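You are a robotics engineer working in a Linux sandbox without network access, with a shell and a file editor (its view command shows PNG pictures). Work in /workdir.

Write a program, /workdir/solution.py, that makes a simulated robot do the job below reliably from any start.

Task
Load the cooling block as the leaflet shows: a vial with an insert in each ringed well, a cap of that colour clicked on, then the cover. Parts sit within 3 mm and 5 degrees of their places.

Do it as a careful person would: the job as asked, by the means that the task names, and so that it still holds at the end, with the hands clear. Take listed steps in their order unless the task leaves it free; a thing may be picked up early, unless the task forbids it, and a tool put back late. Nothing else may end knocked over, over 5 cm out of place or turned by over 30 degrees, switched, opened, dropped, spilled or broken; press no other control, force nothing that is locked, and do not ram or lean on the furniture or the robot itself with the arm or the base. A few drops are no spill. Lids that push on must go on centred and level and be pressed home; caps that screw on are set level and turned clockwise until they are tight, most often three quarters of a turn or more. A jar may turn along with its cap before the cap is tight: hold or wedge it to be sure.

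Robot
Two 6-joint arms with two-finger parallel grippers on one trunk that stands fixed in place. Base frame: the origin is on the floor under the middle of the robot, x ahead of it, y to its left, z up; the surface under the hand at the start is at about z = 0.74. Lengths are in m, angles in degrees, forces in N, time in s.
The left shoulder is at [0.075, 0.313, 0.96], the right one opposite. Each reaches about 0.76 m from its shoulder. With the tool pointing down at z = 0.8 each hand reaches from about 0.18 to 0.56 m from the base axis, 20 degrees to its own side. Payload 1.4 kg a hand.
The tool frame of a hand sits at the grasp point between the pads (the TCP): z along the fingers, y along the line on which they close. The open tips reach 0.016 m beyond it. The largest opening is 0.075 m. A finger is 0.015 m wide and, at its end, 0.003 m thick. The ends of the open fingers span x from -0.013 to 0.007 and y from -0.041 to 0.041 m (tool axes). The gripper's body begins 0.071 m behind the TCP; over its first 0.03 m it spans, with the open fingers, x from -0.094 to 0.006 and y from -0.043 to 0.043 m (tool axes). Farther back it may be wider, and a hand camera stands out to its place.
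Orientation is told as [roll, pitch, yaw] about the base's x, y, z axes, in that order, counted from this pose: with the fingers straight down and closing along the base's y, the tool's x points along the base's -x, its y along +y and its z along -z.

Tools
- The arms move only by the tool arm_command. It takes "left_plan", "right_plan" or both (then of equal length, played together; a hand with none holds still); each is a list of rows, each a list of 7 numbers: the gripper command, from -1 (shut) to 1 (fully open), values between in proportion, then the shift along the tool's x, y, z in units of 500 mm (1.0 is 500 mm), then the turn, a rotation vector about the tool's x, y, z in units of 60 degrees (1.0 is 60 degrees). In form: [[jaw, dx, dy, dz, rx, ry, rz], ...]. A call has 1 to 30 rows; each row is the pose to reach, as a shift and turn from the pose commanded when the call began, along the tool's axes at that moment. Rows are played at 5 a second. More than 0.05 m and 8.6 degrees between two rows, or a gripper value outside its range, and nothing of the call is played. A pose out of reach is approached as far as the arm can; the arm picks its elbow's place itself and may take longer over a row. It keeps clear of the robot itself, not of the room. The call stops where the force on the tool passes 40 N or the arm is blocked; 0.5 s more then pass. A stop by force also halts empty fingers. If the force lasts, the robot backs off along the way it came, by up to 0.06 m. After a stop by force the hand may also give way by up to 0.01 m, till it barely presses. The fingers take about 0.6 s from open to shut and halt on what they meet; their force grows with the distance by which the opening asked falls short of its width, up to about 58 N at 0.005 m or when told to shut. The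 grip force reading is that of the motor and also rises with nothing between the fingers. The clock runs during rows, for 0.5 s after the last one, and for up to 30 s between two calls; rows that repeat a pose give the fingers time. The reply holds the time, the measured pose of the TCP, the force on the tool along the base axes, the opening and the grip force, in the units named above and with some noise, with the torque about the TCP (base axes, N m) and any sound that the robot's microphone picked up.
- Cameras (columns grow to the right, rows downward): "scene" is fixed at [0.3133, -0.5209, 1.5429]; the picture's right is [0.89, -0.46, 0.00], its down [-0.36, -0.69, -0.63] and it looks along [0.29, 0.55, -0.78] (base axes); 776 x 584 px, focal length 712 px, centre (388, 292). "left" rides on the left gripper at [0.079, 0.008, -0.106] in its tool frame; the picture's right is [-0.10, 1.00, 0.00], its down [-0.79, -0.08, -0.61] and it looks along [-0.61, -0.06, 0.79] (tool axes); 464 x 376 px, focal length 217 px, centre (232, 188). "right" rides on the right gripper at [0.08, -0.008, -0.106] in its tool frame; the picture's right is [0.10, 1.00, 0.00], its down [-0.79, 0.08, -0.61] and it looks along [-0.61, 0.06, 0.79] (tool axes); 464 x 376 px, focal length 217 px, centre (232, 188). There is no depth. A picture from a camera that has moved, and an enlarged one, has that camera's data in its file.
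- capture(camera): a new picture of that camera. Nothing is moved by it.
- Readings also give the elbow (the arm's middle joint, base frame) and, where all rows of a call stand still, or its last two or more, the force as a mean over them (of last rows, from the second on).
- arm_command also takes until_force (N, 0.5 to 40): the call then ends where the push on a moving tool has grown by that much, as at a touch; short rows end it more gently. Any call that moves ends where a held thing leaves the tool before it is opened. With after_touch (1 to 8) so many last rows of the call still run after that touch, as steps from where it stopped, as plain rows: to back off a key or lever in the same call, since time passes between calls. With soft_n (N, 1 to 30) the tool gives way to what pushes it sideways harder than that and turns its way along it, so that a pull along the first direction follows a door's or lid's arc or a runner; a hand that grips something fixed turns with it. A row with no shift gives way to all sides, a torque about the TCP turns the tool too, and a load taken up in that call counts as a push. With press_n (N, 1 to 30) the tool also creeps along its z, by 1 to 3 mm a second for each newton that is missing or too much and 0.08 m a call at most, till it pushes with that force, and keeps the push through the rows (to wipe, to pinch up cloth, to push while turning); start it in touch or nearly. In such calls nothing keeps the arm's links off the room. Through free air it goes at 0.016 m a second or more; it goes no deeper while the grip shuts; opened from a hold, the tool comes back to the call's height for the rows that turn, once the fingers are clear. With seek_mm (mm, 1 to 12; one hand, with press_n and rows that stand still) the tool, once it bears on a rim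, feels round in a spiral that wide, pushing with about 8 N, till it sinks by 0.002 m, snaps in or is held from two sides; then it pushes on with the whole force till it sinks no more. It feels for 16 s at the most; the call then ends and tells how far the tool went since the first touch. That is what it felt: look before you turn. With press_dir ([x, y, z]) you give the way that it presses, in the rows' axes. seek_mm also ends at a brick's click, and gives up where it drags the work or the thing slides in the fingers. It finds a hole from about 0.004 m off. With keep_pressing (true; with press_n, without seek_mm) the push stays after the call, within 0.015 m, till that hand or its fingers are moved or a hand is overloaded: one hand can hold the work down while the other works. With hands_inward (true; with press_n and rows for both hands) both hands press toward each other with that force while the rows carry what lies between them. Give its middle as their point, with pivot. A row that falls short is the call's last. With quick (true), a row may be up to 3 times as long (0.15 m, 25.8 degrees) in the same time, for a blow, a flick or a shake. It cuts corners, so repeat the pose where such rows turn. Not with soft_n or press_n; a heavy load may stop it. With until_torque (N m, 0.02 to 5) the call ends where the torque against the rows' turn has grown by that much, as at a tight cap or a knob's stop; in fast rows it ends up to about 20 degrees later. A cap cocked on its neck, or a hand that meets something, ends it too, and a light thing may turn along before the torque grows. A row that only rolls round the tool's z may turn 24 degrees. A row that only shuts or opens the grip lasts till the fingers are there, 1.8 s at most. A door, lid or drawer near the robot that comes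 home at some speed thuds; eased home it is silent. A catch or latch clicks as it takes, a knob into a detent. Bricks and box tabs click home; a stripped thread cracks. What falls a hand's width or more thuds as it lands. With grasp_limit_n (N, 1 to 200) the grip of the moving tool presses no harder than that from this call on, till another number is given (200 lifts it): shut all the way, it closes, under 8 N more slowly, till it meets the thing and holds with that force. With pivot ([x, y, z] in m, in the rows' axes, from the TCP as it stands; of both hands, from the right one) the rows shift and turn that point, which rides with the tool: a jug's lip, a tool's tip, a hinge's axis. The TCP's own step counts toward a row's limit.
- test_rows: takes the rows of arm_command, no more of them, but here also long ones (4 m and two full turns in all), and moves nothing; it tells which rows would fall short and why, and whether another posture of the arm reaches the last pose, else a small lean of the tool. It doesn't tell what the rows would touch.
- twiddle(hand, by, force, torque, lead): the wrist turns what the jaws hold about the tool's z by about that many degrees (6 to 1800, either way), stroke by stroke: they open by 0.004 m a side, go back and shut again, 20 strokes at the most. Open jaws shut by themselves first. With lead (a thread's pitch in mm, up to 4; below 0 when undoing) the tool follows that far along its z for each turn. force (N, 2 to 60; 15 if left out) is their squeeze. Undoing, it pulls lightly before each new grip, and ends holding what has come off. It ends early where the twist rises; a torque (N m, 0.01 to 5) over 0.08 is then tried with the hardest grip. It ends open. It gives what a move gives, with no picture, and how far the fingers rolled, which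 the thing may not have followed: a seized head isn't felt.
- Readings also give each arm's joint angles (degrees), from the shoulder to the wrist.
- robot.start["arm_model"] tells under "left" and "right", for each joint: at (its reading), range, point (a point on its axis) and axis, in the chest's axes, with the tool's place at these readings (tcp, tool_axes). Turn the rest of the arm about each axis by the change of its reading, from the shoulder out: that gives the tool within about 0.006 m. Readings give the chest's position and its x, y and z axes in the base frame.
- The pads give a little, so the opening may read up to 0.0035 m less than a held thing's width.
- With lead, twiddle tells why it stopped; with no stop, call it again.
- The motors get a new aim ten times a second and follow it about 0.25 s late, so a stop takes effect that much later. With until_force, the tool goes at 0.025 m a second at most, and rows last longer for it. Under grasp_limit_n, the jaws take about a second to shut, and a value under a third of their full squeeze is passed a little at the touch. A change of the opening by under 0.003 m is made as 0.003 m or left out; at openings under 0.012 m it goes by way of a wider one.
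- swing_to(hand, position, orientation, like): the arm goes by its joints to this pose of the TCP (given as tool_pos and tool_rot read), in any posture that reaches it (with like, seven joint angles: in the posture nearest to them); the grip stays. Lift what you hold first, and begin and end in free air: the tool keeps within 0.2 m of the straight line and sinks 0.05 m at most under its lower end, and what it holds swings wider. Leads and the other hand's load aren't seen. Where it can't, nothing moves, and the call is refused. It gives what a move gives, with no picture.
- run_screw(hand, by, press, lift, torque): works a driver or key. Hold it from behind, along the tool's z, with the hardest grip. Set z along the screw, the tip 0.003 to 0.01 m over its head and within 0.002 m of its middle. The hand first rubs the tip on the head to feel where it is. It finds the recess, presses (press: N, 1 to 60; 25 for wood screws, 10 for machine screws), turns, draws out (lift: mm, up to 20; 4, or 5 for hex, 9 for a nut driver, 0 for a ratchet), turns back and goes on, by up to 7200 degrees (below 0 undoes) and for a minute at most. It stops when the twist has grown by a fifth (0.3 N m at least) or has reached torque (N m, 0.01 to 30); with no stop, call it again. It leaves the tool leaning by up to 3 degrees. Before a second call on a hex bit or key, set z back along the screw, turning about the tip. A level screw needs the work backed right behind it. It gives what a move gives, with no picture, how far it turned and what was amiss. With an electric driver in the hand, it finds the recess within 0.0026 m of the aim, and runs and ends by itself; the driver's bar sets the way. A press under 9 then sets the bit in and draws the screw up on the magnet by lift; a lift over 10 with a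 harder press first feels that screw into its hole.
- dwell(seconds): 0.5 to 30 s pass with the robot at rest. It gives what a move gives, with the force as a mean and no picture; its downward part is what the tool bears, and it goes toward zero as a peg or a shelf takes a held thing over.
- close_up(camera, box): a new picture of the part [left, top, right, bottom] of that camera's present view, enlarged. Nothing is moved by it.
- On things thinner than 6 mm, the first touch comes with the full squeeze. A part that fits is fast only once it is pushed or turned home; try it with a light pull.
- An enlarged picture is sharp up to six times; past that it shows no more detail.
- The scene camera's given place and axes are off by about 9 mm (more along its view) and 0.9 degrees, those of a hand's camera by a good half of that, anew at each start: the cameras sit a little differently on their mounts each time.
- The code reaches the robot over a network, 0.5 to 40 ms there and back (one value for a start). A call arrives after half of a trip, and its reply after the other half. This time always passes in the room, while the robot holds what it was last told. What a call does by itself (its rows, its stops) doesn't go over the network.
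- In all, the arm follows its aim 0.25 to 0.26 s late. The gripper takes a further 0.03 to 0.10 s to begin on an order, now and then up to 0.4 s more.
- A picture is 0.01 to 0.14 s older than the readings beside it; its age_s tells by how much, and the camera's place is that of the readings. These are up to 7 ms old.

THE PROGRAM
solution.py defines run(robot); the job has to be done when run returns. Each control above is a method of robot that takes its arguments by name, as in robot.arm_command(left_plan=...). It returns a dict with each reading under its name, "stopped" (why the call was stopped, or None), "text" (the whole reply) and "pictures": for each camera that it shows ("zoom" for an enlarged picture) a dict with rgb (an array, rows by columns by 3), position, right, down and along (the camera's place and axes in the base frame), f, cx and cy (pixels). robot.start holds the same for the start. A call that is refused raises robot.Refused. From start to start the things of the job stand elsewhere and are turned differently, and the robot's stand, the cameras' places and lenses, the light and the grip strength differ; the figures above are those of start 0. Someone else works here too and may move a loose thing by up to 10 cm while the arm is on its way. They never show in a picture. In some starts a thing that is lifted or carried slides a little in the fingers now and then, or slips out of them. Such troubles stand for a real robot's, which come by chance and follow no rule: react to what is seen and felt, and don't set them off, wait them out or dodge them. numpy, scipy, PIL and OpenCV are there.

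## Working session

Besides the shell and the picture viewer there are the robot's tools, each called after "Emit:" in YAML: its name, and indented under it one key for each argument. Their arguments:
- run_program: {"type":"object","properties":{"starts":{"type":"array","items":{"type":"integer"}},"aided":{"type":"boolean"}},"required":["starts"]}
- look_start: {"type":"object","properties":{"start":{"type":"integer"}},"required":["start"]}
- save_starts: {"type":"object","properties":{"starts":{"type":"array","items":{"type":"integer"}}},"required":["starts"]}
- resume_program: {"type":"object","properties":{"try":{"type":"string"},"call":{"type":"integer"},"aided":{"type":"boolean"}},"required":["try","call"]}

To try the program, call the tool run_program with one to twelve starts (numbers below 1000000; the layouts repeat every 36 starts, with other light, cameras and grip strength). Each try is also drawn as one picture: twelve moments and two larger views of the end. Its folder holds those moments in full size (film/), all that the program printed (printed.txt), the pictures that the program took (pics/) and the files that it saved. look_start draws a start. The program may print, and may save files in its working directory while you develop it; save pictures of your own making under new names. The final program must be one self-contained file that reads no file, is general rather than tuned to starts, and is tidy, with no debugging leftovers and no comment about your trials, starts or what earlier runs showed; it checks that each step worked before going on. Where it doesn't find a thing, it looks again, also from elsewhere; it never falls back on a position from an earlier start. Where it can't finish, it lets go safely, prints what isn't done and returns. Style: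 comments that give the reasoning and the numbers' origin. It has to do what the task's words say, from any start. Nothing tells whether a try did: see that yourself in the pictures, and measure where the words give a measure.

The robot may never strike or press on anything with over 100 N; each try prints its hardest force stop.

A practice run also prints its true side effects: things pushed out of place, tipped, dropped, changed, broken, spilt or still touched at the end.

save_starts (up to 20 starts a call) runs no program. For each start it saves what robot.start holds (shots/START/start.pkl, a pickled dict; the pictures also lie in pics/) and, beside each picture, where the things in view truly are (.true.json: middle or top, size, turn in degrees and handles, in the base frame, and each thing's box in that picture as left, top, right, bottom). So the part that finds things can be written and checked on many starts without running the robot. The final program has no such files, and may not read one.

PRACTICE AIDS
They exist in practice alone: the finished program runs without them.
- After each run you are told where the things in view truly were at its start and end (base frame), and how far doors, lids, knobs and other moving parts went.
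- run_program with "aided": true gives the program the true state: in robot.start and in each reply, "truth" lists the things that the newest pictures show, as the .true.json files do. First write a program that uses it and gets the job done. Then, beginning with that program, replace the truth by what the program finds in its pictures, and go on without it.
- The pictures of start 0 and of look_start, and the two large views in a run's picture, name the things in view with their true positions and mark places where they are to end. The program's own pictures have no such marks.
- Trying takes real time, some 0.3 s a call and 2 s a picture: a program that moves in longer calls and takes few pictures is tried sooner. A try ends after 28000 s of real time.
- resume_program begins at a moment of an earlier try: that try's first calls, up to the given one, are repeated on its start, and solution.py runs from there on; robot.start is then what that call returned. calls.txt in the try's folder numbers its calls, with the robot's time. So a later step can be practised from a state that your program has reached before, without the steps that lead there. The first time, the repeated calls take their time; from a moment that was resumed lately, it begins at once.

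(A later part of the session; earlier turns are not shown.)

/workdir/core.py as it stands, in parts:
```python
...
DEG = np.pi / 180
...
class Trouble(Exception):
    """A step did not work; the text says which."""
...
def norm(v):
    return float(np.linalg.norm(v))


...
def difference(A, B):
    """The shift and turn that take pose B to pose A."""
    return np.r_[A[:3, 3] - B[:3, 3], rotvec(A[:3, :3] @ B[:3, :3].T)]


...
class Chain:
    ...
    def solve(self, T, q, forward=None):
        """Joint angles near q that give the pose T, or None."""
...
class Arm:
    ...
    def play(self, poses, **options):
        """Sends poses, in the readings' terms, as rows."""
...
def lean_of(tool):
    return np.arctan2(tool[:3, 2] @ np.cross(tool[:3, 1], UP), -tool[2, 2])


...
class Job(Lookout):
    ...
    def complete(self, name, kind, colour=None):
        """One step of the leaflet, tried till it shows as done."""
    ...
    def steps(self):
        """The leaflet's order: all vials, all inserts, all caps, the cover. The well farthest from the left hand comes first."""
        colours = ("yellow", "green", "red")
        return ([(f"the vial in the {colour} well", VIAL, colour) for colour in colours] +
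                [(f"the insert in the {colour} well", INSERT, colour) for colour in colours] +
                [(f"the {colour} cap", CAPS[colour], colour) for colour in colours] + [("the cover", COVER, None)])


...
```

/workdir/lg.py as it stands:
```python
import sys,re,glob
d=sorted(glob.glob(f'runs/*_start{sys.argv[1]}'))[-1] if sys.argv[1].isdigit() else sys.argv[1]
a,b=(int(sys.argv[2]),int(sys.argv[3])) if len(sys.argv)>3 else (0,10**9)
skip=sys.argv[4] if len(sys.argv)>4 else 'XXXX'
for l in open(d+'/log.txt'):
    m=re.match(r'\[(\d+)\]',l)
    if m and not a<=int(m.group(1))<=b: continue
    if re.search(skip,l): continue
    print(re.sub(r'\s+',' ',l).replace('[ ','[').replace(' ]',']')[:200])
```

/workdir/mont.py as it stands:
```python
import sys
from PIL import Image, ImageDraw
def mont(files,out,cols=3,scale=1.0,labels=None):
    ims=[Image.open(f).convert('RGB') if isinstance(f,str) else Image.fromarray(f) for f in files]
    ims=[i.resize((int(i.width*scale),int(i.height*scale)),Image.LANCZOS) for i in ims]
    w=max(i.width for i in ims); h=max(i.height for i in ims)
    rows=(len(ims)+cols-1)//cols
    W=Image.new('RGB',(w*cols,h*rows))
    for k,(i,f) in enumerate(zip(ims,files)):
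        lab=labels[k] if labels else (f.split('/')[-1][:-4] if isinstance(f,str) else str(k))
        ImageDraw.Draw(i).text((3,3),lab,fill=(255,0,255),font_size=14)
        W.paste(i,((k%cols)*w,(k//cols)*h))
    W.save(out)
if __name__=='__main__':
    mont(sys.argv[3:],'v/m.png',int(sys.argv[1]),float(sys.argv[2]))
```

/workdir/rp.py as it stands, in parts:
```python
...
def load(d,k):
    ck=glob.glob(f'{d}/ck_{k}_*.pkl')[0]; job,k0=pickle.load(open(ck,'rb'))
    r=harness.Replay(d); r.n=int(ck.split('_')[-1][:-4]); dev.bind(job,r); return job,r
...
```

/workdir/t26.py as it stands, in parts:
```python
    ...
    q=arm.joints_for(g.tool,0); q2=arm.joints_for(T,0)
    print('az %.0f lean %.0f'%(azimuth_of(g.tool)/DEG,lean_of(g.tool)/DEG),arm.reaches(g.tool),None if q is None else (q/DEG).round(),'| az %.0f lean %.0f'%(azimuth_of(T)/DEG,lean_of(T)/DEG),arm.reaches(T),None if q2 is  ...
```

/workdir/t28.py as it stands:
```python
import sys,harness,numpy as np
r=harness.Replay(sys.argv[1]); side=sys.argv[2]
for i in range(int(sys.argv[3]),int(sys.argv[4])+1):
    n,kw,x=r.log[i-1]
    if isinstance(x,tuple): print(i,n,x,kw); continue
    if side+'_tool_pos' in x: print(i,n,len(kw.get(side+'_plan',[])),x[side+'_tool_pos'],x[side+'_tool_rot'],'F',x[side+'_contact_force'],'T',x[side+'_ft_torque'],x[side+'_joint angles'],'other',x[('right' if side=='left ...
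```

```bash
cd /workdir && python lg.py 157 250 440 'board|vial \[|empty|placed|reversed|held|error' | sed "s/\[('red cap.*('green/('green/" | cut -c1-170 | head -50;  python lg.py 147 0 1000 | grep -E '== pick .* cap|push|TROUBLE|way in|placed' | sed -n '10,40p'| cut -c1-150
```

```text
[264] in after 5 
[265] push 6 False [0.2 -1.1 6.5] 
[266] push 12 False [-0.4 0.6 12.1] 
[267] push 16 True [-1.1 0.8 13.3] 
[268] down [0.15 -0.44 -7.74] [-3. 2.5 1.2] 
[272] #### step 7 the green cap 260 
[272] == pick green cap az 0.603 lean 32.0 0.0256 [3.5 0. 13.] gap 1.3 cost 5.7 
[275] look green cap True 0.957 [70] [-0.02 -0.18 0.3 7.33 -5.2 0.] 
[277] look green cap True 0.562 [48] [-0.42 -0.19 0.14 7.73 8. -0.] 
[277] == pick green cap az 0.702 lean 35.0 0.0216 [3.5 0. 13.] gap 0.0309 cost 12.2 
[280] look green cap True 0.923 [39] [0.2 0.24 0.24 0.9 1.09 -0.] 
[280] == pick green cap az 0.605 lean 32.0 0.0256 [3.5 0. 13.] gap 0.968 cost 10.5 
[282] look green cap True 0.958 [72] [0.4 -0. 0.2 2.93 -2.13 -0.] 
[284] look green cap True 0.568 [44] [-1.32 -0.17 0.52 2.42 8.43 0.] 
[284] TROUBLE the green cap there is no way to take it 
[302] survey [0.55 0.13 0.74] True ('green cap', 1, [0.547, 0.13, 0.753])] 
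[302] == pick green cap az 0.757 lean 32.0 0.0256 [3.5 0. 13.] gap 0.796 cost 12.9 
[304] look green cap True 0.957 [70] [0.01 -0.27 0.29 4.35 -5.55 -0.] 
[306] look green cap True 0.545 [44] [-0.91 -0.2 0.1 3.44 4.17 0.] 
[306] TROUBLE the green cap there is no way to take it 
[329] survey [0.55 0.13 0.74] True ('green cap', 1, [0.547, 0.13, 0.753])] 
[329] == pick green cap az 0.754 lean 32.0 0.0256 [3.5 0. 13.] gap 0.862 cost 14.7 
[331] look green cap True 0.957 [70] [-0.06 -0.37 0.31 2.17 -6.1 -0.] 
[333] look green cap True 0.556 [45] [-0.96 -0.2 0.13 5.23 5.79 0.] 
[333] TROUBLE the green cap there is no way to take it 
[355] survey [0.55 0.13 0.74] True ('green cap', 1, [0.547, 0.13, 0.753])] 
[355] == pick green cap az 0.763 lean 32.0 0.0256 [3.5 0. 13.] gap 0.898 cost 16.6 
[357] look green cap True 0.957 [70] [-0.06 -0.37 0.28 1.58 -6.27 -0.] 
[359] look green cap True 0.587 [46] [-0.57 -0.18 -0.06 8.06 5.4 0.] 
[359] TROUBLE the green cap there is no way to take it 
[382] survey [0.55 0.13 0.74] True ('green cap', 1, [0.547, 0.13, 0.753])] 
[382] == pick green cap az 10.7 lean 20.0 0.0256 [3.5 0. 13.] gap 0.683 cost 7.6 
[384] look green cap True 0.961 [77] [0.05 -0.36 0.26 2.88 -4.02 -0.] 
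[386] look green cap True 0.882 [68] [0.11 -0.43 0.24 2.09 -0.39 0.] 
[389] at grasp [0.49 0.21 0.56 -1.8 -4.31 0.16] 
[390] grip 14.4 
[391] set down [329.03 13.95 757.92] az -46.7 lean 20.2 [0. -0. 1.] 
[396] down [0. 0.18 -0.97 2.37 -1.97 -0.85] 
[408] survey [0.33 0.01 0.74] False ('green cap', 1, [0.329, 0.013, 0.745])] 
[408] == pick green cap az -46.8 lean 32.0 0.0256 [1. 0. 13.] gap 4.4 cost 0.387 
[410] look green cap False 0.913 [104] [0.23 -1. 0.03 -2.92 1.07 -0.] 
[412] look green cap False 0.971 [104] [0.08 0.86 -1.29 4.14 2.61 0.] 
[416] at grasp [-1.02 -0.7 0.2 -0.6 0.01 -1.02] 
[417] grip 14.4 
[423] way in: az -42.6 lean 31.9 
[435] in after 3 
[436] push 6 False [0.6 -0.3 5.2] 
[437] push 12 False [1.6 -1.5 13.3] 
[438] push 16 True [0.5 -1.2 14.8] 
[439] down [1.92 1.43 -7.52] [-0.6 0. 0.6] 
[247] == pick yellow cap az -23.0 lean 36.0 0.0256 [1. 0. 13.] gap 3.6 cost 1.6 
[258] way in: az -36.9 lean 35.9 
[292] push 6 False [1.8 -1.2 5.9] 
[293] push 12 False [-1.4 0.7 11.5] 
[294] TROUBLE the yellow cap the left arm was stopped: stopped in row 4 (left hand): the arm was blocked; the commanded pose is now the measured one 
[302] placed [0.96 0.94] [105 105] [-0.08 -0.21 0.17 3.35 3.41 0.] 
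[302] == pick green cap az -28.7 lean 36.0 0.0256 [3.5 0. 13.] gap 6.9 cost 1.7 
[312] way in: az -42.3 lean 36.8 
[343] push 6 False [1.5 -1.5 6.2] 
[344] push 12 False [0.7 -1.2 11.1] 
[345] TROUBLE the green cap the left arm was stopped: stopped in row 4 (left hand): the arm was blocked; the commanded pose is now the measured one 
[355] placed [0.96 0.94] [104 104] [-0.21 0.21 0.22 0.34 2.79 -0.] 
[355] == pick red cap az -35.3 lean 28.0 0.0256 [3.5 0. 13.] gap 6.5 cost 1.0 
[371] way in: az -36.5 lean 28.5 
[395] push 6 False [3.4 -2.4 5.2] 
[396] push 12 False [2.4 -1.9 11.] 
[397] push 16 True [2.4 -0.6 13.6] 
[402] placed [0.94 0.98] [104 105] [-0.17 0.43 0.15 2.29 4.39 -0.] 
[416] way in: az 8.8 lean 31.8 
[443] placed [0.95 0.92] [106 106] [0.38 0.87 -0.19 2.61 9.01 -0.] 
```

```bash
cd /workdir && python lg.py 148 118 178 'board|vial \[|empty|placed|held|error' | sed 's/(.insert.*//' | cut -c1-170; python t28.py runs/024_start148 left 165 172;  python lg.py 154 118 250 'board|vial \[|empty|placed|held|error' | sed 's/(.insert.*//' | cut -c1-170
```

```text
[118] look vial False 0.909 [154] [4.34 -5.14 -6.11 0. 0. 26.26] 
[118] reversed -65 
[120] look vial False 0.706 [160] [-1.01 3.45 5.33 0. 0. 7.79] 
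[120] reversed -33 
[126] at grasp [-0.38 0.38 0.52 2.88 0.22 1.54] 
[127] grip 14.1 
[128] set down [329.69 53.55 758.83] az -127.1 lean 28.5 [-0.61 -0.79 0.] 
[133] down [-0.25 2.31 -1.05 5.42 0.81 -5.72] 
[147] survey [0.33 0.06 0.74] False [('vial', -0, [0.329, 0.056, 0.746]), 
[147] == pick vial az -126.2 lean -42.0 0.0247 [-4. 0. 14.] gap 6.9 cost 8.2 
[149] look vial False 0.89 [164] [-0.16 -0.96 2.24 -0. -0. -21.75] 
[149] reversed -98 
[151] look vial False 0.964 [166] [0.25 0.68 2.79 0. -0. 3.85] 
[151] reversed -110 
[154] at grasp [-0.79 0.49 -4.7 -1.75 -2.38 0.92] 
[155] grip 13.4 
[158] TROUBLE the vial in the red well it found no way there; nothing moved 
[160] TROUBLE the vial in the red well it found no way there; nothing moved 
[161] TROUBLE the vial in the red well it found no way there; nothing moved 
[162] TROUBLE the vial in the red well it found no way there; nothing moved 
[163] TROUBLE the vial in the red well it found no way there; nothing moved 
[164] TROUBLE the vial in the red well it found no way there; nothing moved 
[165] TROUBLE the vial in the red well it found no way there; nothing moved 
[166] TROUBLE the vial in the red well it found no way there; nothing moved 
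Traceback (most recent call last): 
 File "/workdir/dev.py", line 43, in run 
 dump(job,r,k); job.log('#### step',k,step[0],round(time.time()-t0)); job.complete(*step) 
 ~~~~~~~~~~~~^^^^^^^ 
 File "/workdir/core.py", line 2090, in complete 
 raise Trouble(f"{ATTEMPTS} attempts failed") 
core.Trouble: 8 attempts failed 
[168] set down [317.08 65.71 774.03] az -42.4 lean 47.9 [-0. 0. 1.] 
[173] down [6.3 -4.97 -2.5 -26.66 -27.37 3.66] 
165 swing_to ('refused', 'it found no way there; nothing moved') {'hand': 'right', 'position': [0.3375421113674195, -0.17362914830854487, 0.8507274883906001], 'orientation': [2.3160970039737263, -34.82866308621344, 31.93200673893471], 'like': [21.185601183059628, -3.578587565460172, 0.0, 143.77961612606182, 5.804371063112417, 81.59849354612352, -8.894109176525257]}
166 swing_to ('refused', 'it found no way there; nothing moved') {'hand': 'right', 'position': [0.3375421113674195, -0.17362914830854487, 0.8507274883906001], 'orientation': [2.3160970039737263, -34.82866308621344, 31.93200673893471], 'like': [21.185601183059628, -3.578587565460172, 0.0, 143.77961612606182, 5.804371063112417, 81.59849354612352, -8.894109176525257]}
167 swing_to 0 [0.3257, 0.0474, 0.8559] [0.1, 43.1, -129.1] F [0.0, 0.6, -0.9] T [0.02, 0.0, 0.0] [64.6, 46.9, 0.0, 86.4, 68.6, 128.2, -56.9] other [-0.2, 0.2, -0.1]
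168 dwell 0 [0.3257, 0.0474, 0.8559] [0.1, 43.1, -129.1] F [0.4, 0.9, 0.0] T [0.0, 0.0, -0.03] [64.6, 46.9, 0.0, 86.4, 68.6, 128.2, -56.9] other [-1.9, 0.3, -1.2]
169 arm_command 26 [0.3251, 0.0671, 0.8506] [4.5, -47.8, -45.6] F [0.9, -1.1, -0.6] T [0.04, 0.02, 0.01] [42.6, 1.6, 0.0, 147.6, -17.2, 92.2, -2.1] other [-0.6, -0.1, 0.1]
170 arm_command 12 [0.3246, 0.0666, 0.7827] [4.1, -47.8, -45.8] F [0.2, -0.7, 0.8] T [-0.03, 0.04, 0.04] [42.5, 19.3, 0.0, 151.9, -39.2, 91.7, -2.2] other [0.1, -0.5, -0.1]
171 arm_command 7 [0.33, 0.0615, 0.7757] [4.5, -49.2, -45.8] F [-0.3, 0.9, 1.4] T [-0.01, -0.02, -0.02] [42.8, 22.9, 0.0, 151.4, -43.5, 92.2, -2.0] other [-0.5, -0.1, -0.4]
172 arm_command 7 [0.3326, 0.06, 0.7749] [4.4, -50.3, -45.7] F [-0.5, 0.4, 3.4] T [-0.04, 0.01, 0.01] [42.5, 23.9, 0.0, 151.6, -45.9, 92.0, -2.0] other [-0.7, -0.2, -0.3]
[122] in after 11 
[123] down [-0.48 -0.41 -18.36] [0.3 -0.2 1.1] 
[127] #### step 1 the vial in the green well 116 
[127] == pick vial az -19.8 lean 32.0 0.0247 [1. 0. 13.] gap 25.7 cost 0.333 
[130] look vial True 0.901 [141] [0.75 0.29 -0.04 8.96 3.44 -0.] 
[130] reversed -89 
[132] look vial True 0.839 [143] [0.64 0.11 0.18 4.84 5.45 0.] 
[132] reversed -60 
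[135] at grasp [0.49 1.07 -0.18 -4.04 -0.4 2.64] 
[136] grip 13.5 
[138] way in: az -37.5 lean 32.6 
[141] reversed -75 
[151] in after 3 
[152] down [-1.18 -0.89 -15.88] [-1.5 1. -0.3] 
[156] #### step 2 the vial in the red well 140 
[156] == pick vial az -86.6 lean 28.0 0.0247 [1. 0. 13.] gap 5.9 cost 0.984 
[159] look vial False 0.891 [137] [-1.65 -0.93 -0.5 -26.12 -1.56 -9.2] 
[159] reversed -51 
[161] look vial True 0.808 [125] [-1.89 -2.12 0.53 13.34 0.68 0.73] 
[161] reversed -51 
[165] at grasp [0.61 1.14 1.38 -0.09 1.55 3.98] 
[166] grip 13.5 
[167] set down [328.49 49.39 762.54] az -127.9 lean 29.4 [-0.61 -0.79 -0.] 
[172] down [-0.8 2.2 0.65 4.72 8.16 -0.31] 
[184] survey [0.33 0.05 0.74] False [('vial', 0, [0.335, 0.046, 0.748]), 
[184] == pick vial az 57.0 lean -42.0 0.0247 [-4. 0. 14.] gap 8.0 cost 8.5 
[186] look vial False 0.67 [115] [-1.58 6.13 -4.93 -0. 0. -120.73] 
[186] reversed 44 
[186] == pick vial az -128.1 lean -42.0 0.0247 [-4. 0. 14.] gap 13.0 cost 8.3 
[187] TROUBLE the vial in the red well the left arm was stopped: row 27 (row 27: the arm would meet the other arm; short by 0.001 m and 5.0 degrees) 
[193] == pick vial az -128.1 lean -42.0 0.0247 [-4. 0. 14.] gap 13.0 cost 10.3 
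[195] TROUBLE the vial in the red well the left arm was stopped: row 16 (row 16: the arm would meet the other arm; short by 0.011 m and 7.0 degrees) 
[201] == pick vial az -110.1 lean -42.0 0.0318 [-4. 0. 14.] gap 13.0 cost 11.3 
[203] TROUBLE the vial in the red well the left arm was stopped: row 14 (row 14: the arm would meet the other arm; short by 0.006 m and 3.0 degrees) 
[209] == pick vial az -128.1 lean -42.0 0.0247 [-4. 0. 14.] gap 13.0 cost 12.3 
[211] TROUBLE the vial in the red well the left arm was stopped: row 16 (row 16: the arm would meet the other arm; short by 0.011 m and 7.0 degrees) 
[217] == pick vial az 51.9 lean 40.0 0.0247 [1. 0. 13.] gap 7.6 cost 2.6 
[220] look vial False 0.951 [163] [-0.41 0.13 1.31 -0. -0. -6.89] 
[220] reversed -105 
[222] look vial False 0.775 [151] [0.47 -0.73 0.02 0. -0. 6.07] 
[222] reversed -8 
[225] at grasp [-0.62 -0.26 0.21 -2.05 -0.47 1.85] 
[226] grip 13.8 
[227] set down [324.28 43.98 776.21] az -127.6 lean -46.5 [0.04 0.05 1.] 
[229] TROUBLE the vial in the red well the left arm was stopped: row 12 (row 12: the arm would meet the other arm; short by 0.001 m and 8.0 degrees) 
[231] set down [324.28 43.98 776.21] az -127.6 lean -46.5 [0.04 0.05 1.] 
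[234] TROUBLE the vial in the red well the left arm was stopped: row 2 (row 2: the arm would meet the other arm; short by 0.0 m and 5.0 degrees) 
Traceback (most recent call last): 
 File "/workdir/dev.py", line 43, in run 
 dump(job,r,k); job.log('#### step',k,step[0],round(time.time()-t0)); job.complete(*step) 
 ~~~~~~~~~~~~^^^^^^^ 
 File "/workdir/core.py", line 2090, in complete 
 raise Trouble(f"{ATTEMPTS} attempts failed") 
core.Trouble: 8 attempts failed 
[237] set down [324.28 43.98 776.21] az -127.6 lean -46.5 [0.04 0.05 1.] 
[244] down [0.75 -2.58 -0.08 -4.31 -4.22 0.35] 
```

```bash
cd /workdir && cat > t31.py <<'E'
import sys,glob,re,numpy as np,core,rp
from core import *
np.set_printoptions(precision=1,suppress=True,linewidth=200)
for d in ['runs/024_start147','runs/024_start155','runs/024_start157','runs/024_start153']:
  for k in (6,7):
    job,r=rp.load(d,k); a=job.left; play=a.play
    def p(poses,**o):
        who=sys._getframe(1).f_code.co_name; n=r.n
        try: play(poses,**o); err=''
        except Trouble as e: err=str(e)[25:70]
        if who=='push':
            e=difference(poses[-1],a.read)
            if norm(e[:3])>.035: print(d[-3:],r.n,'lean %.0f'%(lean_of(a.tool)/DEG),'rows',len(poses),'pos',e[:3]*1000,'%.1f'%(norm(e[:3])*1000),'rot %.1f'%(norm(e[3:])/DEG),'dq',(a.chain.solve(poses[-1],a.q)-a.q)/DEG,a.force,a.snapped,err)
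        if err: raise Trouble(err)
    a.play=p
    try: job.complete(*job.steps()[k])
    except Exception as e: print(repr(e)[:80])
E
python t31.py | grep -v '^the'; python lg.py 127 214 219; grep -c . runs/024_start127/log.txt
```

```text
147 292 lean 35 rows 4 pos [-22.8  20.7 -36.5] 47.7 rot 7.8 dq [-0.   2.5  1.2  4.  -0.  -0. ] [ 1.8 -1.2  5.9] False 
147 293 lean 35 rows 4 pos [-47.4  41.7 -67.5] 92.5 rot 15.0 dq [ 0.1  4.8  2.8  7.4 -0.   0.1] [-1.4  0.7 11.5] False 
147 294 lean 35 rows 4 pos [-68.   61.5 -89.7] 128.2 rot 21.3 dq [-0.   6.4  4.4 10.4 -0.1 -0.1] [ 0.4 -1.3  2.5] True  stopped in row 4 (left hand): the arm was bl
147 343 lean 36 rows 4 pos [-21.3  21.6 -36.1] 47.2 rot 7.7 dq [ 0.1  2.4  1.3  4.  -0.3 -0.1] [ 1.5 -1.5  6.2] False 
147 344 lean 36 rows 4 pos [-43.2  44.7 -67.9] 92.0 rot 15.1 dq [ 0.1  4.9  2.5  7.7 -0.4  0.1] [ 0.7 -1.2 11.1] False 
147 345 lean 37 rows 4 pos [-60.9  66.2 -90.4] 127.5 rot 21.4 dq [-0.   6.7  3.5 11.1 -0.5 -0.1] [ 1.3 -0.5  0.5] True  stopped in row 4 (left hand): the arm was bl
155 270 lean 31 rows 4 pos [-20.   17.8 -34.1] 43.4 rot 6.5 dq [-0.   1.9  2.2  2.5 -0.2  0.1] [-1.8  0.7  5.8] False 
155 271 lean 31 rows 4 pos [-40.9  37.5 -64.6] 85.2 rot 13.8 dq [-0.   4.7  2.4  6.7 -0.3  0.1] [-0.4 -0.6 11. ] False 
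155 272 lean 31 rows 4 pos [-55.6  51.2 -81.9] 111.4 rot 18.0 dq [-0.   6.   3.7  8.3 -0.2  0.2] [ 0.   0.4 15.4] True 
155 299 lean 31 rows 4 pos [-15.8  19.7 -33.4] 41.9 rot 6.1 dq [-0.1  1.7  2.5  1.9  0.2  0. ] [-1.   1.1  4.9] False 
155 300 lean 31 rows 4 pos [-35.4  40.7 -64.2] 83.9 rot 12.7 dq [-0.1  3.8  4.3  4.6  0.2 -0.2] [-3.5  3.3  9. ] False 
155 301 lean 30 rows 4 pos [-48.9  55.9 -81.5] 110.3 rot 17.3 dq [-0.   5.3  4.9  7.1  0.5 -0.2] [-0.4  0.2 13.5] True 
157 265 lean 32 rows 4 pos [-21.   18.6 -34.5] 44.5 rot 7.2 dq [-0.   2.3  1.4  3.5 -0.5  0.1] [ 0.2 -1.1  6.5] False 
157 266 lean 32 rows 4 pos [-42.7  38.5 -65. ] 86.8 rot 13.8 dq [-0.1  4.5  3.1  6.2 -0.9  0.1] [-0.4  0.6 12.1] False 
157 267 lean 31 rows 4 pos [-58.3  52.4 -82.1] 113.5 rot 18.3 dq [-0.1  5.9  4.1  8.3 -1.1  0.2] [-1.1  0.8 13.3] True 
157 436 lean 32 rows 4 pos [-18.8  20.7 -34.7] 44.6 rot 7.0 dq [-0.   2.1  1.8  3.1 -0.1 -0. ] [ 0.6 -0.3  5.2] False 
157 437 lean 32 rows 4 pos [-39.   42.8 -65.2] 87.2 rot 14.1 dq [ 0.   4.6  2.9  6.6 -0.1  0. ] [ 1.6 -1.5 13.3] False 
157 438 lean 31 rows 4 pos [-52.9  57.1 -82.3] 113.3 rot 18.5 dq [ 0.1  6.2  3.5  8.9 -0.1  0. ] [ 0.5 -1.2 14.8] True 
153 249 lean 28 rows 4 pos [-22.5  13.  -31.1] 40.5 rot 6.4 dq [ 0.   2.1  1.7  2.6 -0.1  0. ] [ 1.1 -0.6  6.5] False 
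153 250 lean 28 rows 4 pos [-46.2  26.3 -59. ] 79.4 rot 12.8 dq [ 0.   4.5  2.9  5.3 -0.1  0. ] [ 1.1 -0.2 11.9] False 
153 251 lean 27 rows 4 pos [-61.8  35.5 -74.7] 103.2 rot 16.4 dq [ 0.   5.7  4.5  6.3 -0.2 -0.1] [ 0.3 -0.2 15.1] True 
153 284 lean 28 rows 4 pos [-20.3  15.2 -30.1] 39.3 rot 6.3 dq [-0.1  2.2  1.5  2.5 -0.1 -0.2] [-0.5  0.2  6.2] False 
153 285 lean 27 rows 4 pos [-42.3  30.5 -56.8] 77.1 rot 12.4 dq [-0.   4.5  2.7  5.2 -0.1 -0.3] [-0.1 -0.6 11.4] False 
153 286 lean 27 rows 4 pos [-56.9  40.6 -71.8] 100.2 rot 16.5 dq [-0.   6.2  3.1  7.2 -0.3 -0.3] [ 1.3 -0.6 15.8] True 
154Traceback (most recent call last):
  File "/workdir/lg.py", line 5, in <module>
    for l in open(d+'/log.txt'):
             ~~~~^^^^^^^^^^^^^^
FileNotFoundError: [Errno 2] No such file or directory: 'runs/025_start127/log.txt'
```

```bash
cd /workdir && rm -rf runs/025_start127; python lg.py 157 272 306 | grep -E 'rev|look|board' | cut -c1-150; python lg.py 127 214 219| cut -c1-150; python - <<'E'
import glob
from mont import mont
fs=sorted(glob.glob('runs/024_start157/fits/0277*'))[-2:]+sorted(glob.glob('runs/024_start157/fits/0284*'))[-2:]+sorted(glob.glob('runs/024_start127/fits/0216*'))[-2:]
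mont(fs,'v/m.png',2,0.9)
E
```

```text
[275] board 0.946 [112] [3.07 1.25 -2. 3.31 0.45 1.67] 
[275] look green cap True 0.957 [70] [-0.02 -0.18 0.3 7.33 -5.2 0.] 
[275] reversed -29 
[277] board 1.0 [85] [-0.53 -0.45 -1.2 2.88 -7.6 -0.35] 
[277] look green cap True 0.562 [48] [-0.42 -0.19 0.14 7.73 8. -0.] 
[277] reversed 15 
[280] board 0.945 [109] [-0.32 -1.14 -2.38 4.36 0.71 -3.26] 
[280] look green cap True 0.923 [39] [0.2 0.24 0.24 0.9 1.09 -0.] 
[280] reversed 30 
[282] board 0.946 [111] [0.55 2.13 -2.36 3.05 1.49 4.08] 
[282] look green cap True 0.958 [72] [0.4 -0. 0.2 2.93 -2.13 -0.] 
[282] reversed -32 
[284] board 1.0 [86] [-0.16 -1.1 -0.97 2.76 -9.16 -0.68] 
[284] look green cap True 0.568 [44] [-1.32 -0.17 0.52 2.42 8.43 0.] 
[284] reversed 15 
[304] board 0.944 [108] [0.04 -1.25 -2.53 2.24 0.84 -3.03] 
[304] look green cap True 0.957 [70] [0.01 -0.27 0.29 4.35 -5.55 -0.] 
[304] reversed -29 
[306] board 1.0 [90] [0.56 -0.21 -0.81 3.51 -8.44 2.65] 
[306] look green cap True 0.545 [44] [-0.91 -0.2 0.1 3.44 4.17 0.] 
[306] reversed 13 
[214] survey [0.33 0.06 0.74] False [('vial', 0, [0.328, 0.056, 0.745]), ('insert', 1, [0.542, 0.097, 0.769]), ('insert', 1, [0.542, 0.187, 0.769]), (
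[214] == pick vial az 55.2 lean -42.0 0.0247 [-4. 0. 14.] gap 5.0 cost 8.5 
[216] look vial False 0.64 [164] [-0.31 4.74 -2.69 -0. -0. -51.61] 
[216] reversed -10 
[218] look vial False 0.602 [166] [-0.18 -0.36 1.1 0. -0. -2.84] 
[218] reversed 4 
[219] TROUBLE the vial in the red well the fingers met something on the way down 
Traceback (most recent call last): 
 File "/workdir/dev.py", line 43, in run 
 dump(job,r,k); job.log('#### step',k,step[0],round(time.time()-t0)); job.complete(*step) 
 ~~~~~~~~~~~~^^^^^^^ 
 File "/workdir/core.py", line 2090, in complete 
 raise Trouble(f"{ATTEMPTS} attempts failed") 
core.Trouble: 8 attempts failed 
```

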